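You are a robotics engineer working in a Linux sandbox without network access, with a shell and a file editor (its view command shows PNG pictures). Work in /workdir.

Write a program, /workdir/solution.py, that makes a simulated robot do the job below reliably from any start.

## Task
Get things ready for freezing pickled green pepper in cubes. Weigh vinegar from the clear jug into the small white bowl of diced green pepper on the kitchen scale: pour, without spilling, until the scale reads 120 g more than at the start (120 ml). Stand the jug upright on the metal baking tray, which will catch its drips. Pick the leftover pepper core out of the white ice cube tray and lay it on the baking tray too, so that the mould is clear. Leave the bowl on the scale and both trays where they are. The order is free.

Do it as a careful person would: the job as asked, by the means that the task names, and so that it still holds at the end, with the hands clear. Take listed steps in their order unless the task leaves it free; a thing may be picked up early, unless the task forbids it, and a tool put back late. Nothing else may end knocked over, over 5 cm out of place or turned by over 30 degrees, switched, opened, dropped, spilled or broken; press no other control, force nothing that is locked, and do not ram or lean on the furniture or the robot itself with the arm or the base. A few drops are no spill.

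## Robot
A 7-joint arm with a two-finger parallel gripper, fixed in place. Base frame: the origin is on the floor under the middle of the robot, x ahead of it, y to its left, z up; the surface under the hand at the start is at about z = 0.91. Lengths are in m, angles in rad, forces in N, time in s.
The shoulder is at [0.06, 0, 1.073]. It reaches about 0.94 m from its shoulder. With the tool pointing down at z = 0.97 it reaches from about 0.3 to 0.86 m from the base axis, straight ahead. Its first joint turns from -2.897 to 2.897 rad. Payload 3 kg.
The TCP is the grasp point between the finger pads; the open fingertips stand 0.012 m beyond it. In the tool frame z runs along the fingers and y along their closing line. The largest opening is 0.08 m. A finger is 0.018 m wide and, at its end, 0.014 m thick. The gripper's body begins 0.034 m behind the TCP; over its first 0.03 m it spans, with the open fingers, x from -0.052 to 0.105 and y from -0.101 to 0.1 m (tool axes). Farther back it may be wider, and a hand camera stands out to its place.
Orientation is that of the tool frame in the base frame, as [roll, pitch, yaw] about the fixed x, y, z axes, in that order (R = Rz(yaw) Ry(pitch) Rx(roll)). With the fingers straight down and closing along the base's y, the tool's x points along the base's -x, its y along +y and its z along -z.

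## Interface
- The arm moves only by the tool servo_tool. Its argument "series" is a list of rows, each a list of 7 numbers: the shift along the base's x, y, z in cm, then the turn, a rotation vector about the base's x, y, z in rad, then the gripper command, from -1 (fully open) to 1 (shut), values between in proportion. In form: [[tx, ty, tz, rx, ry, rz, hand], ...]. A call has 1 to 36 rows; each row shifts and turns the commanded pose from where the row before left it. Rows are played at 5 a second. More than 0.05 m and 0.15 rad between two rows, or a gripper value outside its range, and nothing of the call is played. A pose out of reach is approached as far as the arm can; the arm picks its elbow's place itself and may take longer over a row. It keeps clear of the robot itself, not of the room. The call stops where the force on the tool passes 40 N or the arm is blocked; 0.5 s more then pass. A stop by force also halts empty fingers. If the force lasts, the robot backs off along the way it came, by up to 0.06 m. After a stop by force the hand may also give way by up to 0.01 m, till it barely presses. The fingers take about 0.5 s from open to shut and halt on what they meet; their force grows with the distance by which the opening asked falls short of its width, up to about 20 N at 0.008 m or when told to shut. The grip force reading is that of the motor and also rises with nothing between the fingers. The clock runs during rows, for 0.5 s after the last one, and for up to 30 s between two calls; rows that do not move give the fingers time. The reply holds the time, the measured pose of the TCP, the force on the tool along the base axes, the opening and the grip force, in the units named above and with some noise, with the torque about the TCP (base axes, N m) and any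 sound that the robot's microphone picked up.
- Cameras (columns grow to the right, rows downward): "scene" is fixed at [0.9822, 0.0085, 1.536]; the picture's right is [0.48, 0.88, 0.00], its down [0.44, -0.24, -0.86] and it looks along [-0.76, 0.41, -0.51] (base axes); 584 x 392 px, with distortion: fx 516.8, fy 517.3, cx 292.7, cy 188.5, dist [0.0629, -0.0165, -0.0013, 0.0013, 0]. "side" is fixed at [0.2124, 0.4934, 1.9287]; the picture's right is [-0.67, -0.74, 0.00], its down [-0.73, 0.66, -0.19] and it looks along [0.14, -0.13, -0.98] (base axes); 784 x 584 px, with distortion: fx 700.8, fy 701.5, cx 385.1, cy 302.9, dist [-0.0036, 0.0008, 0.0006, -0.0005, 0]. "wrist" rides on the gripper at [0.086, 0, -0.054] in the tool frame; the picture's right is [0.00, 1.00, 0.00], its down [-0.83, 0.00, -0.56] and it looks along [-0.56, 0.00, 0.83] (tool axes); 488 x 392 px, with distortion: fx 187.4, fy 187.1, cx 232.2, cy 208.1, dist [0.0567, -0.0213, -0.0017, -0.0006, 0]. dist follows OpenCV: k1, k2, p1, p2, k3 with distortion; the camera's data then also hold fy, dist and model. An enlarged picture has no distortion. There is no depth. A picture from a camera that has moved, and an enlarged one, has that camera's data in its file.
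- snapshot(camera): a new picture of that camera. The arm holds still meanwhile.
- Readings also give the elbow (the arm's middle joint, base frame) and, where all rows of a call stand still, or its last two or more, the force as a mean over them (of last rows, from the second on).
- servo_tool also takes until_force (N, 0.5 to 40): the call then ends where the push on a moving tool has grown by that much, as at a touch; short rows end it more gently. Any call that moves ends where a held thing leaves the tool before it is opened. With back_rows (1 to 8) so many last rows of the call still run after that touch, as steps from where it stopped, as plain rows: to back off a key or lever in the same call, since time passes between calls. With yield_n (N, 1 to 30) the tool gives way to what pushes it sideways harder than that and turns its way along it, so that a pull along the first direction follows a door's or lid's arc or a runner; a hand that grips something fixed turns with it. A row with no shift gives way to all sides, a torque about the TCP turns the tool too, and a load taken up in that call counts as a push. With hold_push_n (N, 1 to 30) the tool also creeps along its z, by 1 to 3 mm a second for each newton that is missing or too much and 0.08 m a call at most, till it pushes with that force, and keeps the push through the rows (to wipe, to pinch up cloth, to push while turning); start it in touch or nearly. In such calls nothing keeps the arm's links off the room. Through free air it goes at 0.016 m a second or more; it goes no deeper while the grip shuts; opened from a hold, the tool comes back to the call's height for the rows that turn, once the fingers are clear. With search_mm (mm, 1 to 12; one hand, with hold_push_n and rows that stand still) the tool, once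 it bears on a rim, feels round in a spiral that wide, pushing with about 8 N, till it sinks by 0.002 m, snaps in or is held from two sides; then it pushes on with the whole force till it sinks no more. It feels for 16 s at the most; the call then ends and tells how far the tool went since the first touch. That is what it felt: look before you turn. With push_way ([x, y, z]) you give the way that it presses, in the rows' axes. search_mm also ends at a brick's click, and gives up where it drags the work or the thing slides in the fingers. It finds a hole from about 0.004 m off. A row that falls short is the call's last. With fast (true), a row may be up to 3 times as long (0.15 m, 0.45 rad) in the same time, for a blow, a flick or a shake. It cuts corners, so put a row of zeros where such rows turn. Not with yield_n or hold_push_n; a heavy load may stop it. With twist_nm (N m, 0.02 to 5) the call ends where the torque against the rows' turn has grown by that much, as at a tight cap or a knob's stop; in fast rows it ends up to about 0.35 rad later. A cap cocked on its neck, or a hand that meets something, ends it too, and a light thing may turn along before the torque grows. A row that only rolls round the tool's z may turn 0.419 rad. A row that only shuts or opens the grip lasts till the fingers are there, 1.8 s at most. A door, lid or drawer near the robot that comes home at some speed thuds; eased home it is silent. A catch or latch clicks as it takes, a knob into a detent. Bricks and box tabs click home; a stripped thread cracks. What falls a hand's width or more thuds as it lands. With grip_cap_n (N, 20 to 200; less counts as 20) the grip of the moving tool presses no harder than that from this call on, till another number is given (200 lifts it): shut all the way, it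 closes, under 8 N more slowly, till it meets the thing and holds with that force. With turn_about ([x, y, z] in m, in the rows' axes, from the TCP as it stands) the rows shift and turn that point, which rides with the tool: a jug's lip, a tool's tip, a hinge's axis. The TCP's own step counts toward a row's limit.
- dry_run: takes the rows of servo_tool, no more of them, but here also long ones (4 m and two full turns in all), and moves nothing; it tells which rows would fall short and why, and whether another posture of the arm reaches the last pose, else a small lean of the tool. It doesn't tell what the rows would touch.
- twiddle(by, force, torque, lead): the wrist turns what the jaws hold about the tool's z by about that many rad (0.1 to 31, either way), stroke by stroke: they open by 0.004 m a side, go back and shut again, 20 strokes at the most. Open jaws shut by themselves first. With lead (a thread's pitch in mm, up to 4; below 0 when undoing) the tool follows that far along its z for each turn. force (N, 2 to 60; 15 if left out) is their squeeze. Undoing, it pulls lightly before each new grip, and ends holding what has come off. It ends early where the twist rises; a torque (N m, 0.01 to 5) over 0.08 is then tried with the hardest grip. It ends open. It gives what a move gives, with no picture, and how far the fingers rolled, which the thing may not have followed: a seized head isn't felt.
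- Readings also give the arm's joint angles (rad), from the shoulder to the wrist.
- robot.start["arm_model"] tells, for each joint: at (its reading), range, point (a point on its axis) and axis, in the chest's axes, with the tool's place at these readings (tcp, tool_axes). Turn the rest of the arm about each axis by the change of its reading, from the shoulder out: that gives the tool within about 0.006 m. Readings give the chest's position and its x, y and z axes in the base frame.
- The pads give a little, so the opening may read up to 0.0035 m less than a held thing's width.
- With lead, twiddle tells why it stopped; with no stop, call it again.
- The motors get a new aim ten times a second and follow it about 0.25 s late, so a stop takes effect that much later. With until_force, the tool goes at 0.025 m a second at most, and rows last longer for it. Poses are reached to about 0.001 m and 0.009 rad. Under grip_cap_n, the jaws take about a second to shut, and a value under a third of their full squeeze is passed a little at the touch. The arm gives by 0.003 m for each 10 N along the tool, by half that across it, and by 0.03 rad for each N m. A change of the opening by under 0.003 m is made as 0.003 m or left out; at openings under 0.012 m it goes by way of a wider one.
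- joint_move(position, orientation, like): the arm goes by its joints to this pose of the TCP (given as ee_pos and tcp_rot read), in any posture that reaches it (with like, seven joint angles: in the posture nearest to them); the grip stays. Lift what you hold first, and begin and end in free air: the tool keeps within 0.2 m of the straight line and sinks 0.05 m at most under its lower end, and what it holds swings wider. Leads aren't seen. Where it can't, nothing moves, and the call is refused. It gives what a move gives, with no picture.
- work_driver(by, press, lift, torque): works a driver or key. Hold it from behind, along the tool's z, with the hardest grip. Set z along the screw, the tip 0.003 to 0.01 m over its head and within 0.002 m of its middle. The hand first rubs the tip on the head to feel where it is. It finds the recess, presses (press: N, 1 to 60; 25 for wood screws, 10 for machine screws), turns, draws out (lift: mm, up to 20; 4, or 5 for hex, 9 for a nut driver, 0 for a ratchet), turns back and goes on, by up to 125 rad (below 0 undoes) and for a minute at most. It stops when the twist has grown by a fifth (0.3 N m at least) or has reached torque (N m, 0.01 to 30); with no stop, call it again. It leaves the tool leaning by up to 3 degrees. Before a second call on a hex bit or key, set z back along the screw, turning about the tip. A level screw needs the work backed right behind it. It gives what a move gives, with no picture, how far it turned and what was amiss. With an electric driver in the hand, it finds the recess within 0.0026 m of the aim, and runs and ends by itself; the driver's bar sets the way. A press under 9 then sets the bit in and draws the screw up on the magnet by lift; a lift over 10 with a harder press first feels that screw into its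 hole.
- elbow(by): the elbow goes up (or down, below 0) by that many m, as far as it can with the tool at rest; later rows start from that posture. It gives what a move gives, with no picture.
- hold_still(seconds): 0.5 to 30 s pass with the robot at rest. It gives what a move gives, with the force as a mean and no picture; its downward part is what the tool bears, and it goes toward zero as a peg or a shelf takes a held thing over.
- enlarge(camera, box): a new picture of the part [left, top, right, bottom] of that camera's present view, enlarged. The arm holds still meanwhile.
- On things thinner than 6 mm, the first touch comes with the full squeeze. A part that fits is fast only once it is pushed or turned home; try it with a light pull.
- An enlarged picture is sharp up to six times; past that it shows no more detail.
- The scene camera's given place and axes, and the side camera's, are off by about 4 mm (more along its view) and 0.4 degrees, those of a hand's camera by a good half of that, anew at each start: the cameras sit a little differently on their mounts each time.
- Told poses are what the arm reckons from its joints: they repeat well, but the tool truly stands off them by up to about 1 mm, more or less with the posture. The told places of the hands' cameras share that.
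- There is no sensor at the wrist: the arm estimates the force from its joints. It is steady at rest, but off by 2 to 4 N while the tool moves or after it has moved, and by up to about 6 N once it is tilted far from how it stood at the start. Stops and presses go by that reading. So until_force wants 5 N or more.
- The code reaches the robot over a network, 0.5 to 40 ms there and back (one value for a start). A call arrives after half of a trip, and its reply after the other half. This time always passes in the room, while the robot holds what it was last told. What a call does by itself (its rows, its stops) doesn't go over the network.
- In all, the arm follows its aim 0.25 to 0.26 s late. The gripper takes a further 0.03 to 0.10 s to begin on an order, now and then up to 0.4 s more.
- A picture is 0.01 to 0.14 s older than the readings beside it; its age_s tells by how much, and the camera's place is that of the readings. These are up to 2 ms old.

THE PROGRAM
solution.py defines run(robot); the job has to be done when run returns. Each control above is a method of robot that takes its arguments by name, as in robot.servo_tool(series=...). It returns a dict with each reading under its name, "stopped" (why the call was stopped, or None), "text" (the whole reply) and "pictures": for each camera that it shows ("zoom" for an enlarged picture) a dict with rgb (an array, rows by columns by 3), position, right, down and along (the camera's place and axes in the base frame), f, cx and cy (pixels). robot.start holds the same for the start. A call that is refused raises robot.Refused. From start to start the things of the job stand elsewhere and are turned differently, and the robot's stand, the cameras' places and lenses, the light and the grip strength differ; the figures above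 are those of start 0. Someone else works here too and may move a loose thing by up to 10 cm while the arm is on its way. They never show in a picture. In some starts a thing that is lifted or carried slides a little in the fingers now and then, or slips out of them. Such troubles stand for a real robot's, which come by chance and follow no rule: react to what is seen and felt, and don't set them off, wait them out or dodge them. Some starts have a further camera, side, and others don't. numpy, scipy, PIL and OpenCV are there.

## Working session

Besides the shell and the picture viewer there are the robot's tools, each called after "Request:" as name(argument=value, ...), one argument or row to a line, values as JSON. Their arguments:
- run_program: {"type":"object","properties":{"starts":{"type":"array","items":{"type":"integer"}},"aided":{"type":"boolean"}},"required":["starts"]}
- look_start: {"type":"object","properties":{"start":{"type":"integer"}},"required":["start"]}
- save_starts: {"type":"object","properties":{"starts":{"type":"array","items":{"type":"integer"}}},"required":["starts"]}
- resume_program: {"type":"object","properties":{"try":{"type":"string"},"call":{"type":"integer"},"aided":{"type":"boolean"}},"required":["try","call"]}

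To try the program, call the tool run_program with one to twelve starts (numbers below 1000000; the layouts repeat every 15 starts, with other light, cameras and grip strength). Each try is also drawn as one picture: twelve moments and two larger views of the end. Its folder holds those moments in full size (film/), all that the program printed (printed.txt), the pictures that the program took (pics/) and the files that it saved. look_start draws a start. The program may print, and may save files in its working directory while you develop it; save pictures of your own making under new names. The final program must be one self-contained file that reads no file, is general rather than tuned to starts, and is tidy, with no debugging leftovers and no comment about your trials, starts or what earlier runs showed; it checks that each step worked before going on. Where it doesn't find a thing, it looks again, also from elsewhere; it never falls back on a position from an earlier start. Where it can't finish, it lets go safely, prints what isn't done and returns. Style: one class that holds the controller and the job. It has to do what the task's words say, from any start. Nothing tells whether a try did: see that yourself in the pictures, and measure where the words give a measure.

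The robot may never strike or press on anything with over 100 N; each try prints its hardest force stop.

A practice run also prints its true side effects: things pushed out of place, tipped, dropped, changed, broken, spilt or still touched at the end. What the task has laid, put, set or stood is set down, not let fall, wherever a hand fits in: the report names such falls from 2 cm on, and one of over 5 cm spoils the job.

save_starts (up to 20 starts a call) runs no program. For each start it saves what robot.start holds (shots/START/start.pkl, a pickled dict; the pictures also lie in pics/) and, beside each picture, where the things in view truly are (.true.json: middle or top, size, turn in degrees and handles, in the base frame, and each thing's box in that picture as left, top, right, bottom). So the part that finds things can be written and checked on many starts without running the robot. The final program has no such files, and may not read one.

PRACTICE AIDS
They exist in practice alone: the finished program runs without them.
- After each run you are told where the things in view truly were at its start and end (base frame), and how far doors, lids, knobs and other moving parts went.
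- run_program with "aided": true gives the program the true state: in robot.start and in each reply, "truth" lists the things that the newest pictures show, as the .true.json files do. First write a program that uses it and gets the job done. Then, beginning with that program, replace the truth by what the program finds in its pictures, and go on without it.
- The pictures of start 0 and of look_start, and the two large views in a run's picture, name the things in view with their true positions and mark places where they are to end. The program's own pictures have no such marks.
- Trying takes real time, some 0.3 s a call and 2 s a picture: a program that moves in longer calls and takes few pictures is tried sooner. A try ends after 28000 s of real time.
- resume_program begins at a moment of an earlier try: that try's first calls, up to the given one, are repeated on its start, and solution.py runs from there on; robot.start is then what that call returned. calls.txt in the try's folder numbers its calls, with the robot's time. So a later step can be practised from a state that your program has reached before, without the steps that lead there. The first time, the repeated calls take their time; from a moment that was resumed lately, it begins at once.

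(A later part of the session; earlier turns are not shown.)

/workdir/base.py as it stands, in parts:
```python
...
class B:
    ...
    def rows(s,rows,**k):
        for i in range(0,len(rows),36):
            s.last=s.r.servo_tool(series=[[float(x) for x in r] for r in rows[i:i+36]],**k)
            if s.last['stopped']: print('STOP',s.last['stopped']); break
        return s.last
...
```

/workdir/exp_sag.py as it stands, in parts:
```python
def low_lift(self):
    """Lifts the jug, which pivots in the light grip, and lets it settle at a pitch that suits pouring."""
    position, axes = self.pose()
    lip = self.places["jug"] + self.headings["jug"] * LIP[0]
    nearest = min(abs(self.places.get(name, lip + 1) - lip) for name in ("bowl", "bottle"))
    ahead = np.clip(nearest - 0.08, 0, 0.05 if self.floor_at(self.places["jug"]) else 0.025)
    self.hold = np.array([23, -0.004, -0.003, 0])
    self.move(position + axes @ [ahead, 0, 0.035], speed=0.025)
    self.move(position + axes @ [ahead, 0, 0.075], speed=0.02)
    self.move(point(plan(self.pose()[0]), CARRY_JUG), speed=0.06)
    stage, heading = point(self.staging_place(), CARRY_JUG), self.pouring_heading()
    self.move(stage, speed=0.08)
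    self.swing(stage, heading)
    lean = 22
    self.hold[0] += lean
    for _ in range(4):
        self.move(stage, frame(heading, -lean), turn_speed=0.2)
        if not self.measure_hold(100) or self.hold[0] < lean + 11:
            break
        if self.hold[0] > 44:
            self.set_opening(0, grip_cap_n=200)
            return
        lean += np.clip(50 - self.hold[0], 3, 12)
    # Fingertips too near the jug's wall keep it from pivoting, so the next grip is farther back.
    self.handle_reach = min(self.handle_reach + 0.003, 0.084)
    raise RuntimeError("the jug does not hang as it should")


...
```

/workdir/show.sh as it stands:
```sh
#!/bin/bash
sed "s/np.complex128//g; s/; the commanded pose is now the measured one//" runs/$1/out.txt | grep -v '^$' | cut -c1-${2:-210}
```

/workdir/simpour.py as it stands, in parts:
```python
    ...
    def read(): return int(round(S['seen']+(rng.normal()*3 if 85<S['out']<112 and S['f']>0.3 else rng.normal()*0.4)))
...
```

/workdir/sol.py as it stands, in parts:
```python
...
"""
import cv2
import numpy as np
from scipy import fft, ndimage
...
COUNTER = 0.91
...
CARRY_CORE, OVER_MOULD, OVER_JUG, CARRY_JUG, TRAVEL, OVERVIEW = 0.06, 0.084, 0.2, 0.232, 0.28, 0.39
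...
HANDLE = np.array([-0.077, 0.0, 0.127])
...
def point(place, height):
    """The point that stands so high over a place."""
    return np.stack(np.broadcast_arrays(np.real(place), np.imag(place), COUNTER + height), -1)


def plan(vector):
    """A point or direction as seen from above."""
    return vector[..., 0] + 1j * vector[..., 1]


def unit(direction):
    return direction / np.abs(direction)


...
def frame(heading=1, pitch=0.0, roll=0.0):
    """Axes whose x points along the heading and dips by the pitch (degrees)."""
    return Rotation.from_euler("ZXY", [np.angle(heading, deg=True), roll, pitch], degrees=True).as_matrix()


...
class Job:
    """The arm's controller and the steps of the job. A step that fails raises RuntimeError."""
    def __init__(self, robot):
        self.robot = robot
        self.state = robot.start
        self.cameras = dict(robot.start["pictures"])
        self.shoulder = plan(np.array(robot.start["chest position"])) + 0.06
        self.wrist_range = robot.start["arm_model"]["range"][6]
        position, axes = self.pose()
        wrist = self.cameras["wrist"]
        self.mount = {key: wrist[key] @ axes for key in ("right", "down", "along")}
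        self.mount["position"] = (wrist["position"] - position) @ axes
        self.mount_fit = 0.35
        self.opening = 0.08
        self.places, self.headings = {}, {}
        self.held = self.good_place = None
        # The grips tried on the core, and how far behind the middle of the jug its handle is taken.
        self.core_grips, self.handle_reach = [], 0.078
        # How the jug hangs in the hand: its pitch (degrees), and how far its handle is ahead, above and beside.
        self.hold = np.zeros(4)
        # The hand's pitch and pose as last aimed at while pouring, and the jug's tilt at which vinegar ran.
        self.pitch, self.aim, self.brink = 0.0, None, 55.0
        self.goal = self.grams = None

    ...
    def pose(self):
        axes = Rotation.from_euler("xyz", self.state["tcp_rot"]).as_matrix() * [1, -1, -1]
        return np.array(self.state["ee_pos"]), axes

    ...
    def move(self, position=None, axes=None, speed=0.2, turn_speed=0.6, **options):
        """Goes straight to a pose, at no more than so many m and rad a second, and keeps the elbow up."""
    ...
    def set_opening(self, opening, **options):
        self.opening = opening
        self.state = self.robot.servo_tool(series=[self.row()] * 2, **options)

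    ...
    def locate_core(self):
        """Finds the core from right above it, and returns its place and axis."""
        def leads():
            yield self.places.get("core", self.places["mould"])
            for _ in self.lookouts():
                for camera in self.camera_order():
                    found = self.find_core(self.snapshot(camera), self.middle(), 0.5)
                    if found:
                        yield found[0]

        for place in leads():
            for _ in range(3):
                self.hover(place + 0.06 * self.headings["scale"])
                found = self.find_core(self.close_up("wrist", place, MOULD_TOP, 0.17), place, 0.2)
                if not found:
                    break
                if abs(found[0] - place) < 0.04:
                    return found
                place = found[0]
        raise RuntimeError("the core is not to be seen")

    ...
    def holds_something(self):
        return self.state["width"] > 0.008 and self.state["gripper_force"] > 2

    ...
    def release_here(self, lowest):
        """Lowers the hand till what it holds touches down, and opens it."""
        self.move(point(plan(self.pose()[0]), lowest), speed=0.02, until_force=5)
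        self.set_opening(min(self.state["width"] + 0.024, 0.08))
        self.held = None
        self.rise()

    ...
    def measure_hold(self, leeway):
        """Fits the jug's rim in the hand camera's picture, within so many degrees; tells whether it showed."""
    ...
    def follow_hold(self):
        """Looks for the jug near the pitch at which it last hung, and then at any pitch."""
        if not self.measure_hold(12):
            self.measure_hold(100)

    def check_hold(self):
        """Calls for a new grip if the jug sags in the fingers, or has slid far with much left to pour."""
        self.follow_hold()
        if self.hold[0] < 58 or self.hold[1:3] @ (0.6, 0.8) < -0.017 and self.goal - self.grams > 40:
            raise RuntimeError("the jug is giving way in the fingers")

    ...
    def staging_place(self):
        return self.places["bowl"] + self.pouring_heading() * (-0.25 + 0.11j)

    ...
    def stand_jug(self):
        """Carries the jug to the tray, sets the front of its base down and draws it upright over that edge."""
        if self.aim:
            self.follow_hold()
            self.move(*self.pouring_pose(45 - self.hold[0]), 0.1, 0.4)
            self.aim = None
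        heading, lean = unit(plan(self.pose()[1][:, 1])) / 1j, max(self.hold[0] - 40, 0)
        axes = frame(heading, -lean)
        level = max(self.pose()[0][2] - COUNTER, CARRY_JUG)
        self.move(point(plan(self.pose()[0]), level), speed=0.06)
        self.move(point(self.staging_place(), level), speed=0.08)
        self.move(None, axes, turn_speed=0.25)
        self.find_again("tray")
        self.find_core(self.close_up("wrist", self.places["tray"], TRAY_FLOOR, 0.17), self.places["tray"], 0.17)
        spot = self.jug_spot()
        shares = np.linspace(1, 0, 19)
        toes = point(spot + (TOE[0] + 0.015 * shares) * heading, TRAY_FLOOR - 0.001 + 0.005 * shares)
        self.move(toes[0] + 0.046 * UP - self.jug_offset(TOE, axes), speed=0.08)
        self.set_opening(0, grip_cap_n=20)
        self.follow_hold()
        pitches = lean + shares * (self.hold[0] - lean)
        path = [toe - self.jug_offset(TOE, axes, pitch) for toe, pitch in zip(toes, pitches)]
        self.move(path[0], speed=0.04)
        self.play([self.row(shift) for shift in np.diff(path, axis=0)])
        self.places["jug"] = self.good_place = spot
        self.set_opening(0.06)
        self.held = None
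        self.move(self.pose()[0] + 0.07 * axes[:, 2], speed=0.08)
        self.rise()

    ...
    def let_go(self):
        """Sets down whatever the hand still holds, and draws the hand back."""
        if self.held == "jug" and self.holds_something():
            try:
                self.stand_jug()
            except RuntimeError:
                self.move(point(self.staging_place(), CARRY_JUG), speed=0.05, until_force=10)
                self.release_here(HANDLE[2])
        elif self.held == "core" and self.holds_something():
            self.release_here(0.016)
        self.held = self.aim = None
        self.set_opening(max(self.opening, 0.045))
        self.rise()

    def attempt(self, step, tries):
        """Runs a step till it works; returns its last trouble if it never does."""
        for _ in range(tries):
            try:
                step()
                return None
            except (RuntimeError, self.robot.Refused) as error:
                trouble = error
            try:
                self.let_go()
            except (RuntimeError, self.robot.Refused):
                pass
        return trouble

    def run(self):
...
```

View /workdir/runs/073_start12/film.png

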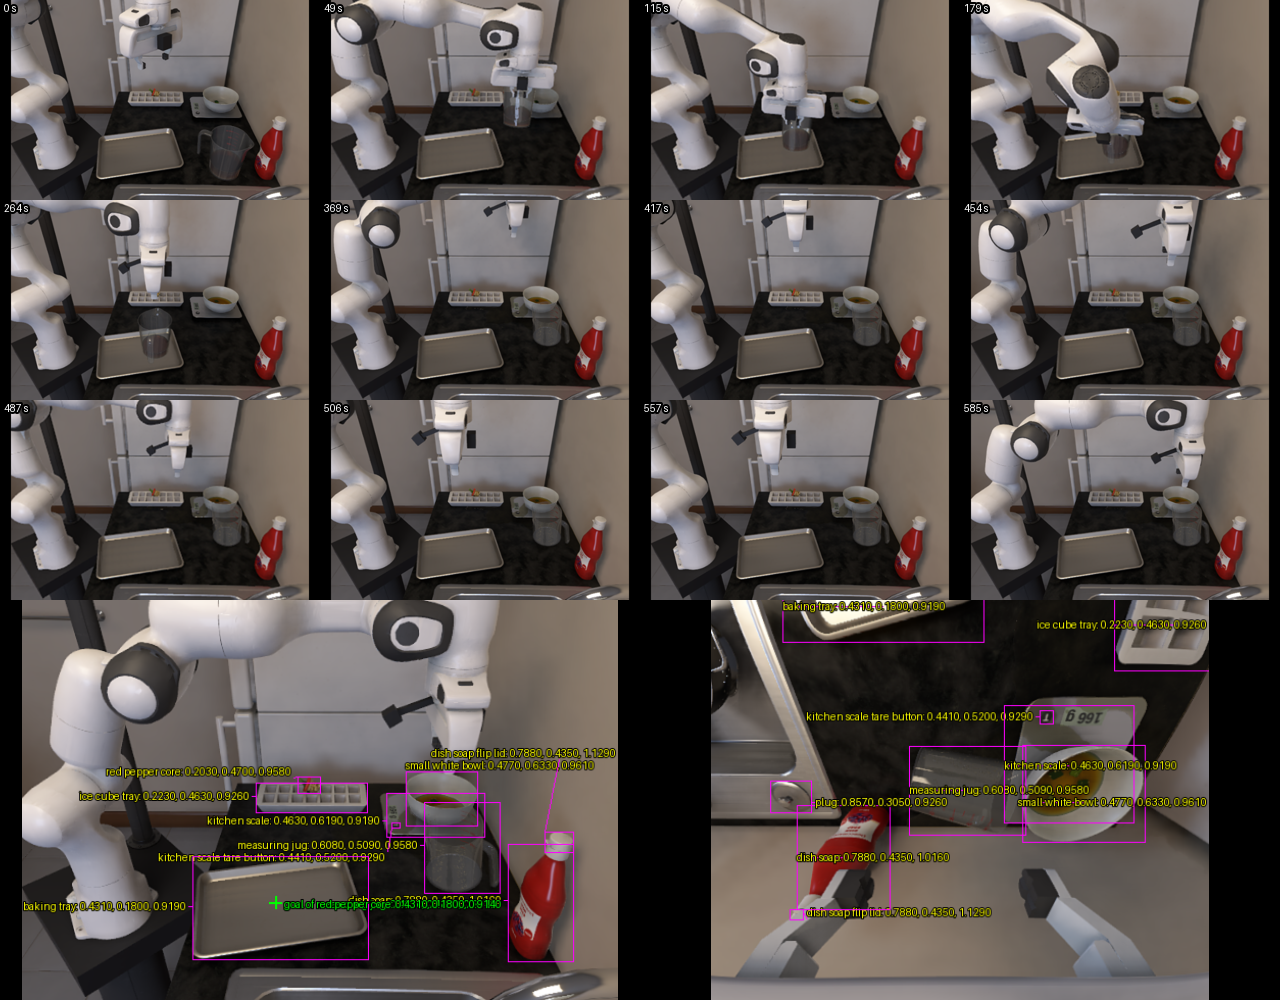

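```bash
cd /workdir
python3 - <<'E'
s=open('sol.py').read()
def rep(a,b):
    global s
    assert s.count(a)==1,(s.count(a),a)
    s=s.replace(a,b)
rep('''import cv2
import numpy''','''from contextlib import suppress

import cv2
import numpy''')
rep('''        self.hold = np.zeros(4)
''','''        self.hold, self.least_pitch = np.zeros(4), 0.0
''')
rep('''        if self.hold[0] < 58 or self''','''        if self.hold[0] < self.least_pitch or self''')
rep('''            if not self.measure_hold(100) or self.hold[0] < lean + 11:
                break
            if self.hold[0] > 66:
                self.set_opening(0, grip_cap_n=200)
                return
            lean += np.clip(71 - self.hold[0], 3, 12)
        # Fingertips too near the jug's wall keep it from pivoting, so the next grip is farther back.
        self.handle_reach = min(self.handle_reach + 0.003, 0.084)
        raise RuntimeError("the jug does not hang as it should")
''','''            seen = self.measure_hold(100)
            if not (seen and lean + 11 < self.hold[0] < 66):
                break
            lean += np.clip(71 - self.hold[0], 3, 12)
        if not seen or self.hold[0] < 57:
            # Fingertips too near the jug's wall keep it from pivoting, so the next grip is farther back.
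            self.handle_reach = min(self.handle_reach + 0.003, 0.084)
            raise RuntimeError("the jug does not hang as it should")
        self.set_opening(0, grip_cap_n=200)
        self.least_pitch = self.hold[0] - 10
''')
rep('''        heading, lean = unit(plan(self.pose()[1][:, 1])) / 1j, max(self.hold[0] - 40, 0)
        axes = frame(heading, -lean)
        level = max(self.pose()[0][2] - COUNTER, CARRY_JUG)
''','''        heading, level = unit(plan(self.pose()[1][:, 1])) / 1j, max(self.pose()[0][2] - COUNTER, CARRY_JUG)
''')
rep('''        self.move(None, axes, turn_speed=0.25)
''','''        # The jug may swing in the fingers as the hand turns, so the hand's lean is set twice.
        for _ in range(2):
            self.follow_hold()
            lean = max(self.hold[0] - 40, 0)
            axes = frame(heading, -lean)
            self.move(None, axes, turn_speed=0.25)
''')
rep('''        if self.held == "jug" and self.holds_something():
            try:
                self.stand_jug()
            except RuntimeError:
                self.move(point(self.staging_place(), CARRY_JUG), speed=0.05, until_force=10)
                self.release_here(HANDLE[2])
        elif''','''        for _ in range(3):
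            if self.held == "jug" and self.holds_something():
                with suppress(RuntimeError):
                    self.stand_jug()
        if self.held == "jug" and self.holds_something():
            self.move(point(self.staging_place(), CARRY_JUG), speed=0.05, until_force=10)
            self.release_here(HANDLE[2])
        elif''')
rep('''            try:
                self.let_go()
            except (RuntimeError, self.robot.Refused):
                pass
''','''            with suppress(RuntimeError, self.robot.Refused):
                self.let_go()
''')
open('sol.py','w').write(s)
open('exp_sag.py','w').write('''
_lift,_portion,_pour,_play=Job.lift_jug,Job.pour_portion,Job.pour,Job.play
N={'lift':0,'arc':0}
def lift(s):
    N['lift']+=1; _lift(s)
def portion(s):
    if N['lift']==1: s.least_pitch=95
    _portion(s)
def pour(s):
    short=25*(N['lift']==2)
    s.goal-=short
    try: _pour(s)
    finally: s.goal+=short
def play(s,rows,**o):
    if s.held=='jug' and len(rows)==18 and rows[0]!=rows[1]:
        N['arc']+=1
        if N['arc']==1:
            _play(s,rows[:CUT],**o); raise RuntimeError('injected stop')
    _play(s,rows,**o)
CUT=15
Job.lift_jug,Job.pour_portion,Job.pour,Job.play=lift,portion,pour,play
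Job.clear_mould=lambda s:None
''')
E
awk 'length>120' sol.py; cat sol.py aid.py exp_sag.py > solution.py; python3 -c "import solution"
```

```text
(no output)
```

Request:
run_program(
  starts=[12,3,20],
  aided=true,
)

```text
start 12: the program ran to its end; ended at 312 s after 346 calls; force stops 0; side effects: none; picture: runs/074_start12/film.png
truly, at the start (base frame, m): measuring jug middle [0.677, 0.342, 0.982], turned -161.0 degrees; small white bowl middle [0.477, 0.633, 0.961], turned 135.0 degrees; tray top [0.431, 0.18, 0.914], turned -124.0 degrees; red pepper core middle [0.203, 0.47, 0.958], turned -140.0 degrees; baking tray middle [0.431, 0.18, 0.919], turned -124.0 degrees; dish soap flip lid middle [0.788, 0.435, 1.129], turned to -0.0 degrees (shut 0.0, open 150.0)
truly, at the end (base frame, m): measuring jug middle [0.472, 0.222, 0.986], turned -52.0 degrees; small white bowl middle [0.477, 0.633, 0.961], turned 135.0 degrees; tray top [0.431, 0.18, 0.914], turned -124.0 degrees; red pepper core middle [0.203, 0.47, 0.958], turned -140.0 degrees; kitchen scale tare button middle [0.441, 0.519, 0.929], slid to -0.0 (shut 0.0, open 0.002); kitchen scale middle [0.463, 0.619, 0.919], turned -45.0 degrees; ice cube tray middle [0.223, 0.463, 0.926], turned -135.0 degrees; dish soap flip lid middle [0.788, 0.435, 1.129], turned to -0.0 degrees (shut 0.0, open 150.0)
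truly, parts that move: dish soap flip lid turns from 0 (shut) to 150 (open) degrees: -0 at the start, -0 to -0 on the way, -0 at the end; kitchen scale tare button slides from 0 (shut) to 2 (open) mm: -0 at the start, -0 to -0 on the way, -0 at the end; tap spout turns from 0 (shut) to 60 (open) degrees: 0 at the start, 0 to 0 on the way, 0 at the end
[65 67s] TROUBLE RuntimeError('the jug is giving way in the fingers') check_hold ['weigh_vinegar', 'pour', 'pour', 'f', 'portion', 'pour_portion', 'check_hold']
61.0:163 61.0:163 [206 202s] TROUBLE RuntimeError('the scale reads too little') weigh_vinegar ['weigh_vinegar']
62.1:190 62.1:190 The scale reads 121 g more than at the start.

start 3: the program ran to its end; ended at 342 s after 345 calls; force stops 0; side effects: none; picture: runs/074_start3/film.png
truly, at the start (base frame, m): measuring jug middle [0.575, 0.439, 0.982], turned 137.0 degrees; small white bowl middle [0.421, 0.654, 0.961], turned 135.0 degrees; tray top [0.315, 0.318, 0.914], turned 53.0 degrees; red pepper core middle [0.147, 0.491, 0.958], turned -140.0 degrees; ice cube tray middle [0.166, 0.484, 0.926], turned -135.0 degrees; kitchen scale tare button middle [0.385, 0.54, 0.929], slid to -0.0 (shut 0.0, open 0.002); baking tray middle [0.315, 0.318, 0.919], turned 53.0 degrees; green pepper chunk middle [0.392, 0.641, 0.935], turned -149.0 degrees; green pepper chunk middle [0.419, 0.623, 0.935], turned -94.0 degrees; green pepper chunk middle [0.395, 0.67, 0.935], turned 152.0 degrees
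truly, at the end (base frame, m): measuring jug middle [0.362, 0.36, 0.986], turned -47.0 degrees; small white bowl middle [0.421, 0.654, 0.961], turned 135.0 degrees; tray top [0.316, 0.319, 0.914], turned 53.0 degrees; red pepper core middle [0.147, 0.491, 0.958], turned -140.0 degrees; kitchen scale tare button middle [0.385, 0.54, 0.929], slid to -0.0 (shut 0.0, open 0.002); kitchen scale middle [0.407, 0.64, 0.919], turned -45.0 degrees; ice cube tray middle [0.166, 0.484, 0.926], turned -135.0 degrees; baking tray middle [0.316, 0.319, 0.919], turned 53.0 degrees; dish soap flip lid middle [0.732, 0.456, 1.129], turned to -0.0 degrees (shut 0.0, open 150.0); top sink unit drawer middle [0.351, 0.393, 0.788], slid to 0.0 (shut 0.0, open 0.475)
truly, parts that move: kitchen scale tare button slides from 0 (shut) to 2 (open) mm: -0 at the start, -0 to -0 on the way, -0 at the end; top sink unit drawer slides from 0 (shut) to 475 (open) mm: 0 at the start, 0 to 0 on the way, 0 at the end; dish soap flip lid turns from 0 (shut) to 150 (open) degrees: -0 at the start, -0 to -0 on the way, -0 at the end
[64 66s] TROUBLE RuntimeError('the jug is giving way in the fingers') check_hold ['weigh_vinegar', 'pour', 'pour', 'f', 'portion', 'pour_portion', 'check_hold']
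60.5:165 60.5:165 [233 243s] TROUBLE RuntimeError('the scale reads too little') weigh_vinegar ['weigh_vinegar']
62.6:189 62.6:189 The scale reads 120 g more than at the start.

start 20: the program ran to its end; ended at 314 s after 331 calls; force stops 0; side effects: none; picture: runs/074_start20/film.png
truly, at the start (base frame, m): measuring jug middle [0.51, 0.377, 0.982], turned -70.0 degrees; small white bowl middle [0.436, 0.591, 0.961], turned 135.0 degrees; tray top [0.348, 0.206, 0.914], turned 144.0 degrees; red pepper core middle [0.162, 0.428, 0.958], turned -140.0 degrees; ice cube tray middle [0.181, 0.421, 0.926], turned -135.0 degrees; freezer door middle [-0.233, 0.655, 1.265], turned to 0.0 degrees (shut 0.0, open 112.0)
truly, at the end (base frame, m): measuring jug middle [0.404, 0.161, 0.986], turned -51.0 degrees; small white bowl middle [0.436, 0.591, 0.961], turned 135.0 degrees; tray top [0.348, 0.206, 0.914], turned 144.0 degrees; red pepper core middle [0.162, 0.428, 0.958], turned -140.0 degrees; kitchen scale tare button middle [0.4, 0.477, 0.929], slid to -0.0 (shut 0.0, open 0.002); green pepper chunk middle [0.437, 0.578, 0.935], turned 34.0 degrees; kitchen scale middle [0.421, 0.577, 0.919], turned -45.0 degrees; ice cube tray middle [0.181, 0.421, 0.926], turned -135.0 degrees; baking tray middle [0.348, 0.206, 0.919], turned 144.0 degrees; dish soap flip lid middle [0.746, 0.393, 1.129], turned to -0.0 degrees (shut 0.0, open 150.0); top sink unit drawer middle [0.351, 0.393, 0.788], slid to 0.0 (shut 0.0, open 0.475)
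truly, parts that move: freezer door turns from 0 (shut) to 112 (open) degrees: 0 at the start, 0 to 0 on the way, 0 at the end; kitchen scale tare button slides from 0 (shut) to 2 (open) mm: -0 at the start, -0 to -0 on the way, -0 at the end; top sink unit drawer slides from 0 (shut) to 475 (open) mm: 0 at the start, 0 to 0 on the way, 0 at the end; dish soap flip lid turns from 0 (shut) to 150 (open) degrees: -0 at the start, -0 to -0 on the way, -0 at the end
[65 63s] TROUBLE RuntimeError('the jug is giving way in the fingers') check_hold ['weigh_vinegar', 'pour', 'pour', 'f', 'portion', 'pour_portion', 'check_hold']
59.7:165 59.7:165 [211 208s] TROUBLE RuntimeError('the scale reads too little') weigh_vinegar ['weigh_vinegar']
60.3:189 60.3:189 The scale reads 120 g more than at the start.
```

```bash
cd /workdir; cp sol.py old/sol_v3.py; cp sol.py solution.py; python3 -m pyflakes solution.py 2>&1 | head; ./show.sh 074_start12 200 | grep -E ' hold |TROUBLE|lift_jug|!!|stand_jug|MOVED' | cut -c1-150 | head -60
```

```text
python3.13: No module named pyflakes
[31 33s] lift_jug p [0.6156, 0.3209, 1.036] w 0.0219 g 21.5 F [-2.1, -2.5, -1.4]
[38 52s]  hold True [0.52 0.52 0.5 ] exp 67.0 got [68.5, 0.1, -1.9, 0.0] true [66.2, -4.8, -4.1, -0.2] slide 1.4 6.2 w 0.0219
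[41 53s]  hold True [0.59 0.56 0.55] exp 68.5 got [68.3, -0.2, -1.9, -0.2] true [67.0, -3.5, -4.6, -0.4] slide 1.6 5.8 w 0.0219
[43 55s]  hold True [0.71 0.71 0.71] exp 68.3 got [68.3, -0.6, -1.9, -0.2] true [67.0, -3.6, -4.8, -0.0] slide 1.9 6.0 w 0.0219
[46 59s]  hold True [0.55 0.55 0.54] exp 68.3 got [68.1, -1.0, -1.9, 0.0] true [66.4, -4.8, -4.4, 0.0] slide 2.1 6.4 w 0.0219
52.0:69 54.0:69 56.0:69 58.0:69 60.0:69 62.0:69 64.0:81 64.4:99 [65 67s]  hold True [0.39 0.38 0.31] exp 68.1 got [67.5, -1.7, -2.2, 0.0] true [67.1, 
[65 67s] TROUBLE RuntimeError('the jug is giving way in the fingers') check_hold ['weigh_vinegar', 'pour', 'pour', 'f', 'portion', 'pour_portion', 'ch
[65 67s] stand_jug p [0.5178, 0.5451, 1.1635] w 0.0219 g 21.1 F [-0.2, -0.5, -5.6]
[66 67s]  hold True [0.39 0.39 0.3 ] exp 67.5 got [67.5, -1.7, -2.2, -0.2] true [67.1, -3.4, -4.3, 0.2] slide 2.8 5.5 w 0.0219
[69 71s]  hold True [0.78 0.78 0.78] exp 67.5 got [66.0, -4.4, -7.9, 0.0] true [67.2, -3.9, -4.3, 0.0] slide 8.9 5.8 w 0.0219
[71 73s]  hold True [0.73 0.73 0.72] exp 66.0 got [66.7, -3.6, -7.1, 0.0] true [66.3, -4.2, -4.3, -0.1] slide 7.9 5.9 w 0.0219
[76 77s]  hold True [0.75 0.74 0.74] exp 66.7 got [67.0, -2.5, -2.6, 0.0] true [67.2, -3.7, -4.8, 0.0] slide 3.6 6.1 w 0.0219
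[78 82s] stand_jug p [0.5021, 0.1859, 1.0604] w 0.0219 g 20.7 F [-2.2, -1.2, 2.5]
[81 87s]  hold True [0.6  0.27 0.26] exp 67.0 got [54.2, 2.0, -3.0, -0.2] true [51.3, -3.1, -5.5, -0.5] slide 1.2 6.3 w 0.0219
[83 89s]  hold True [0.7 0.7 0.7] exp 54.2 got [53.8, 1.6, -3.4, -0.2] true [51.4, -3.5, -5.2, -0.2] slide 1.7 6.3 w 0.0219
[89 94s]  hold True [0.77 0.77 0.77] exp 53.8 got [52.4, -1.0, -3.0, 0.0] true [51.8, -2.7, -5.5, 0.2] slide 3.0 6.0 w 0.0219
[118 126s] lift_jug p [0.5121, 0.1721, 1.0414] w 0.0219 g 20.9 F [-0.7, -0.5, -2.6]
[125 141s]  hold True [0.52 0.52 0.52] exp 67.0 got [59.0, -7.4, -2.2, 0.0] true [57.3, -12.3, -3.7, -0.6] slide 6.2 10.3 w 0.0219
[127 143s]  hold True [0.5 0.5 0.5] exp 59.0 got [77.6, -8.5, -0.7, -0.2] true [75.7, -13.4, -2.4, -0.1] slide 5.7 9.9 w 0.0219
[130 144s]  hold True [0.58 0.58 0.54] exp 77.6 got [78.2, -8.9, 0.4, -0.2] true [76.6, -13.0, -1.7, -0.1] slide 5.0 9.2 w 0.0219
[132 147s]  hold True [0.63 0.59 0.59] exp 78.2 got [79.0, -8.5, 0.0, -0.2] true [77.1, -13.9, -1.5, 0.1] slide 5.1 9.6 w 0.0219
[135 151s]  hold True [0.49 0.49 0.33] exp 79.0 got [77.6, -11.9, -3.4, -0.5] true [76.9, -13.0, -2.1, 0.1] slide 9.8 9.5 w 0.0219
60.7:145 60.7:145 [157 162s]  hold True [0.46 0.45 0.38] exp 77.6 got [77.2, -10.4, 0.4, 0.0] true [76.4, -13.5, -2.2, 0.2] slide 5.9 9.9 w 0.0219
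[179 172s] stand_jug p [0.52, 0.5445, 1.1629] w 0.0219 g 20.7 F [-2.1, -3.3, -4.8]
[180 172s]  hold True [0.47 0.47 0.4 ] exp 77.2 got [76.6, -10.7, 0.0, 0.0] true [75.8, -13.5, -1.5, 0.1] slide 6.4 9.3 w 0.0219
[183 176s]  hold True [0.83 0.82 0.82] exp 76.6 got [76.5, -11.1, -1.9, -1.0] true [76.5, -12.2, -2.4, -0.4] slide 8.2 9.2 w 0.0219
[185 177s]  hold True [0.69 0.69 0.69] exp 76.5 got [76.7, -11.1, -2.2, -1.0] true [76.4, -13.4, -2.4, -0.3] slide 8.5 10.0 w 0.0219
[190 181s]  hold True [0.79 0.79 0.79] exp 76.7 got [78.2, -12.2, -5.2, -0.5] true [77.4, -15.5, -5.4, -0.3] slide 11.5 13.6 w 0.0219
61.0:163 61.0:163 [206 202s] TROUBLE RuntimeError('the scale reads too little') weigh_vinegar ['weigh_vinegar']
[232 226s] lift_jug p [0.5138, 0.1727, 1.0407] w 0.0219 g 21.0 F [-2.5, 0.4, -1.0]
[239 240s]  hold True [0.49 0.49 0.48] exp 67.0 got [62.7, 0.1, -2.3, 0.2] true [60.8, -4.8, -3.9, -0.1] slide 1.7 6.0 w 0.0219
[241 242s]  hold True [0.37 0.37 0.37] exp 62.7 got [63.5, 0.9, -1.1, -0.2] true [61.2, -5.5, -3.9, -0.3] slide 0.4 6.4 w 0.0219
[243 244s]  hold True [0.44 0.44 0.39] exp 63.5 got [79.2, -3.2, -3.0, -0.2] true [79.1, -6.9, -3.5, -0.2] slide 4.4 6.9 w 0.0219
[246 245s]  hold True [0.54 0.54 0.54] exp 79.2 got [85.6, -5.5, -3.7, -1.0] true [85.2, -8.1, -3.9, -0.0] slide 6.3 8.0 w 0.0219
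[248 247s]  hold True [0.59 0.59 0.59] exp 85.6 got [86.4, -4.0, -2.6, -0.5] true [85.1, -8.1, -3.7, 0.0] slide 4.5 7.8 w 0.0219
[251 251s]  hold True [0.39 0.35 0.34] exp 86.4 got [86.4, -4.0, -2.6, -0.5] true [85.3, -7.8, -3.7, 0.4] slide 4.5 7.7 w 0.0219
61.5:187 61.5:187 [297 270s]  hold True [0.47 0.47 0.47] exp 86.4 got [86.0, -4.4, -3.4, 0.0] true [85.4, -7.8, -4.0, -0.3] slide 5.3 7.9 w 0.0219
[317 280s] stand_jug p [0.5204, 0.5424, 1.166] w 0.0219 g 21.3 F [-2.9, -1.2, -4.1]
[318 280s]  hold True [0.48 0.48 0.48] exp 86.0 got [86.4, -3.2, -2.6, -0.2] true [85.2, -7.8, -3.6, -0.2] slide 4.0 7.5 w 0.0219
[321 284s]  hold True [0.75 0.75 0.75] exp 86.4 got [86.0, -4.0, -2.6, -0.8] true [85.4, -7.6, -4.1, 0.1] slide 4.5 7.8 w 0.0219
[323 285s]  hold True [0.7  0.7  0.69] exp 86.0 got [86.4, -3.2, -2.2, -0.5] true [85.0, -8.1, -4.0, -0.6] slide 3.7 8.1 w 0.0219
[330 291s]  hold True [0.82 0.82 0.8 ] exp 86.4 got [85.9, -4.4, -3.4, -0.5] true [84.5, -8.5, -3.8, -0.5] slide 5.3 8.1 w 0.0219
```

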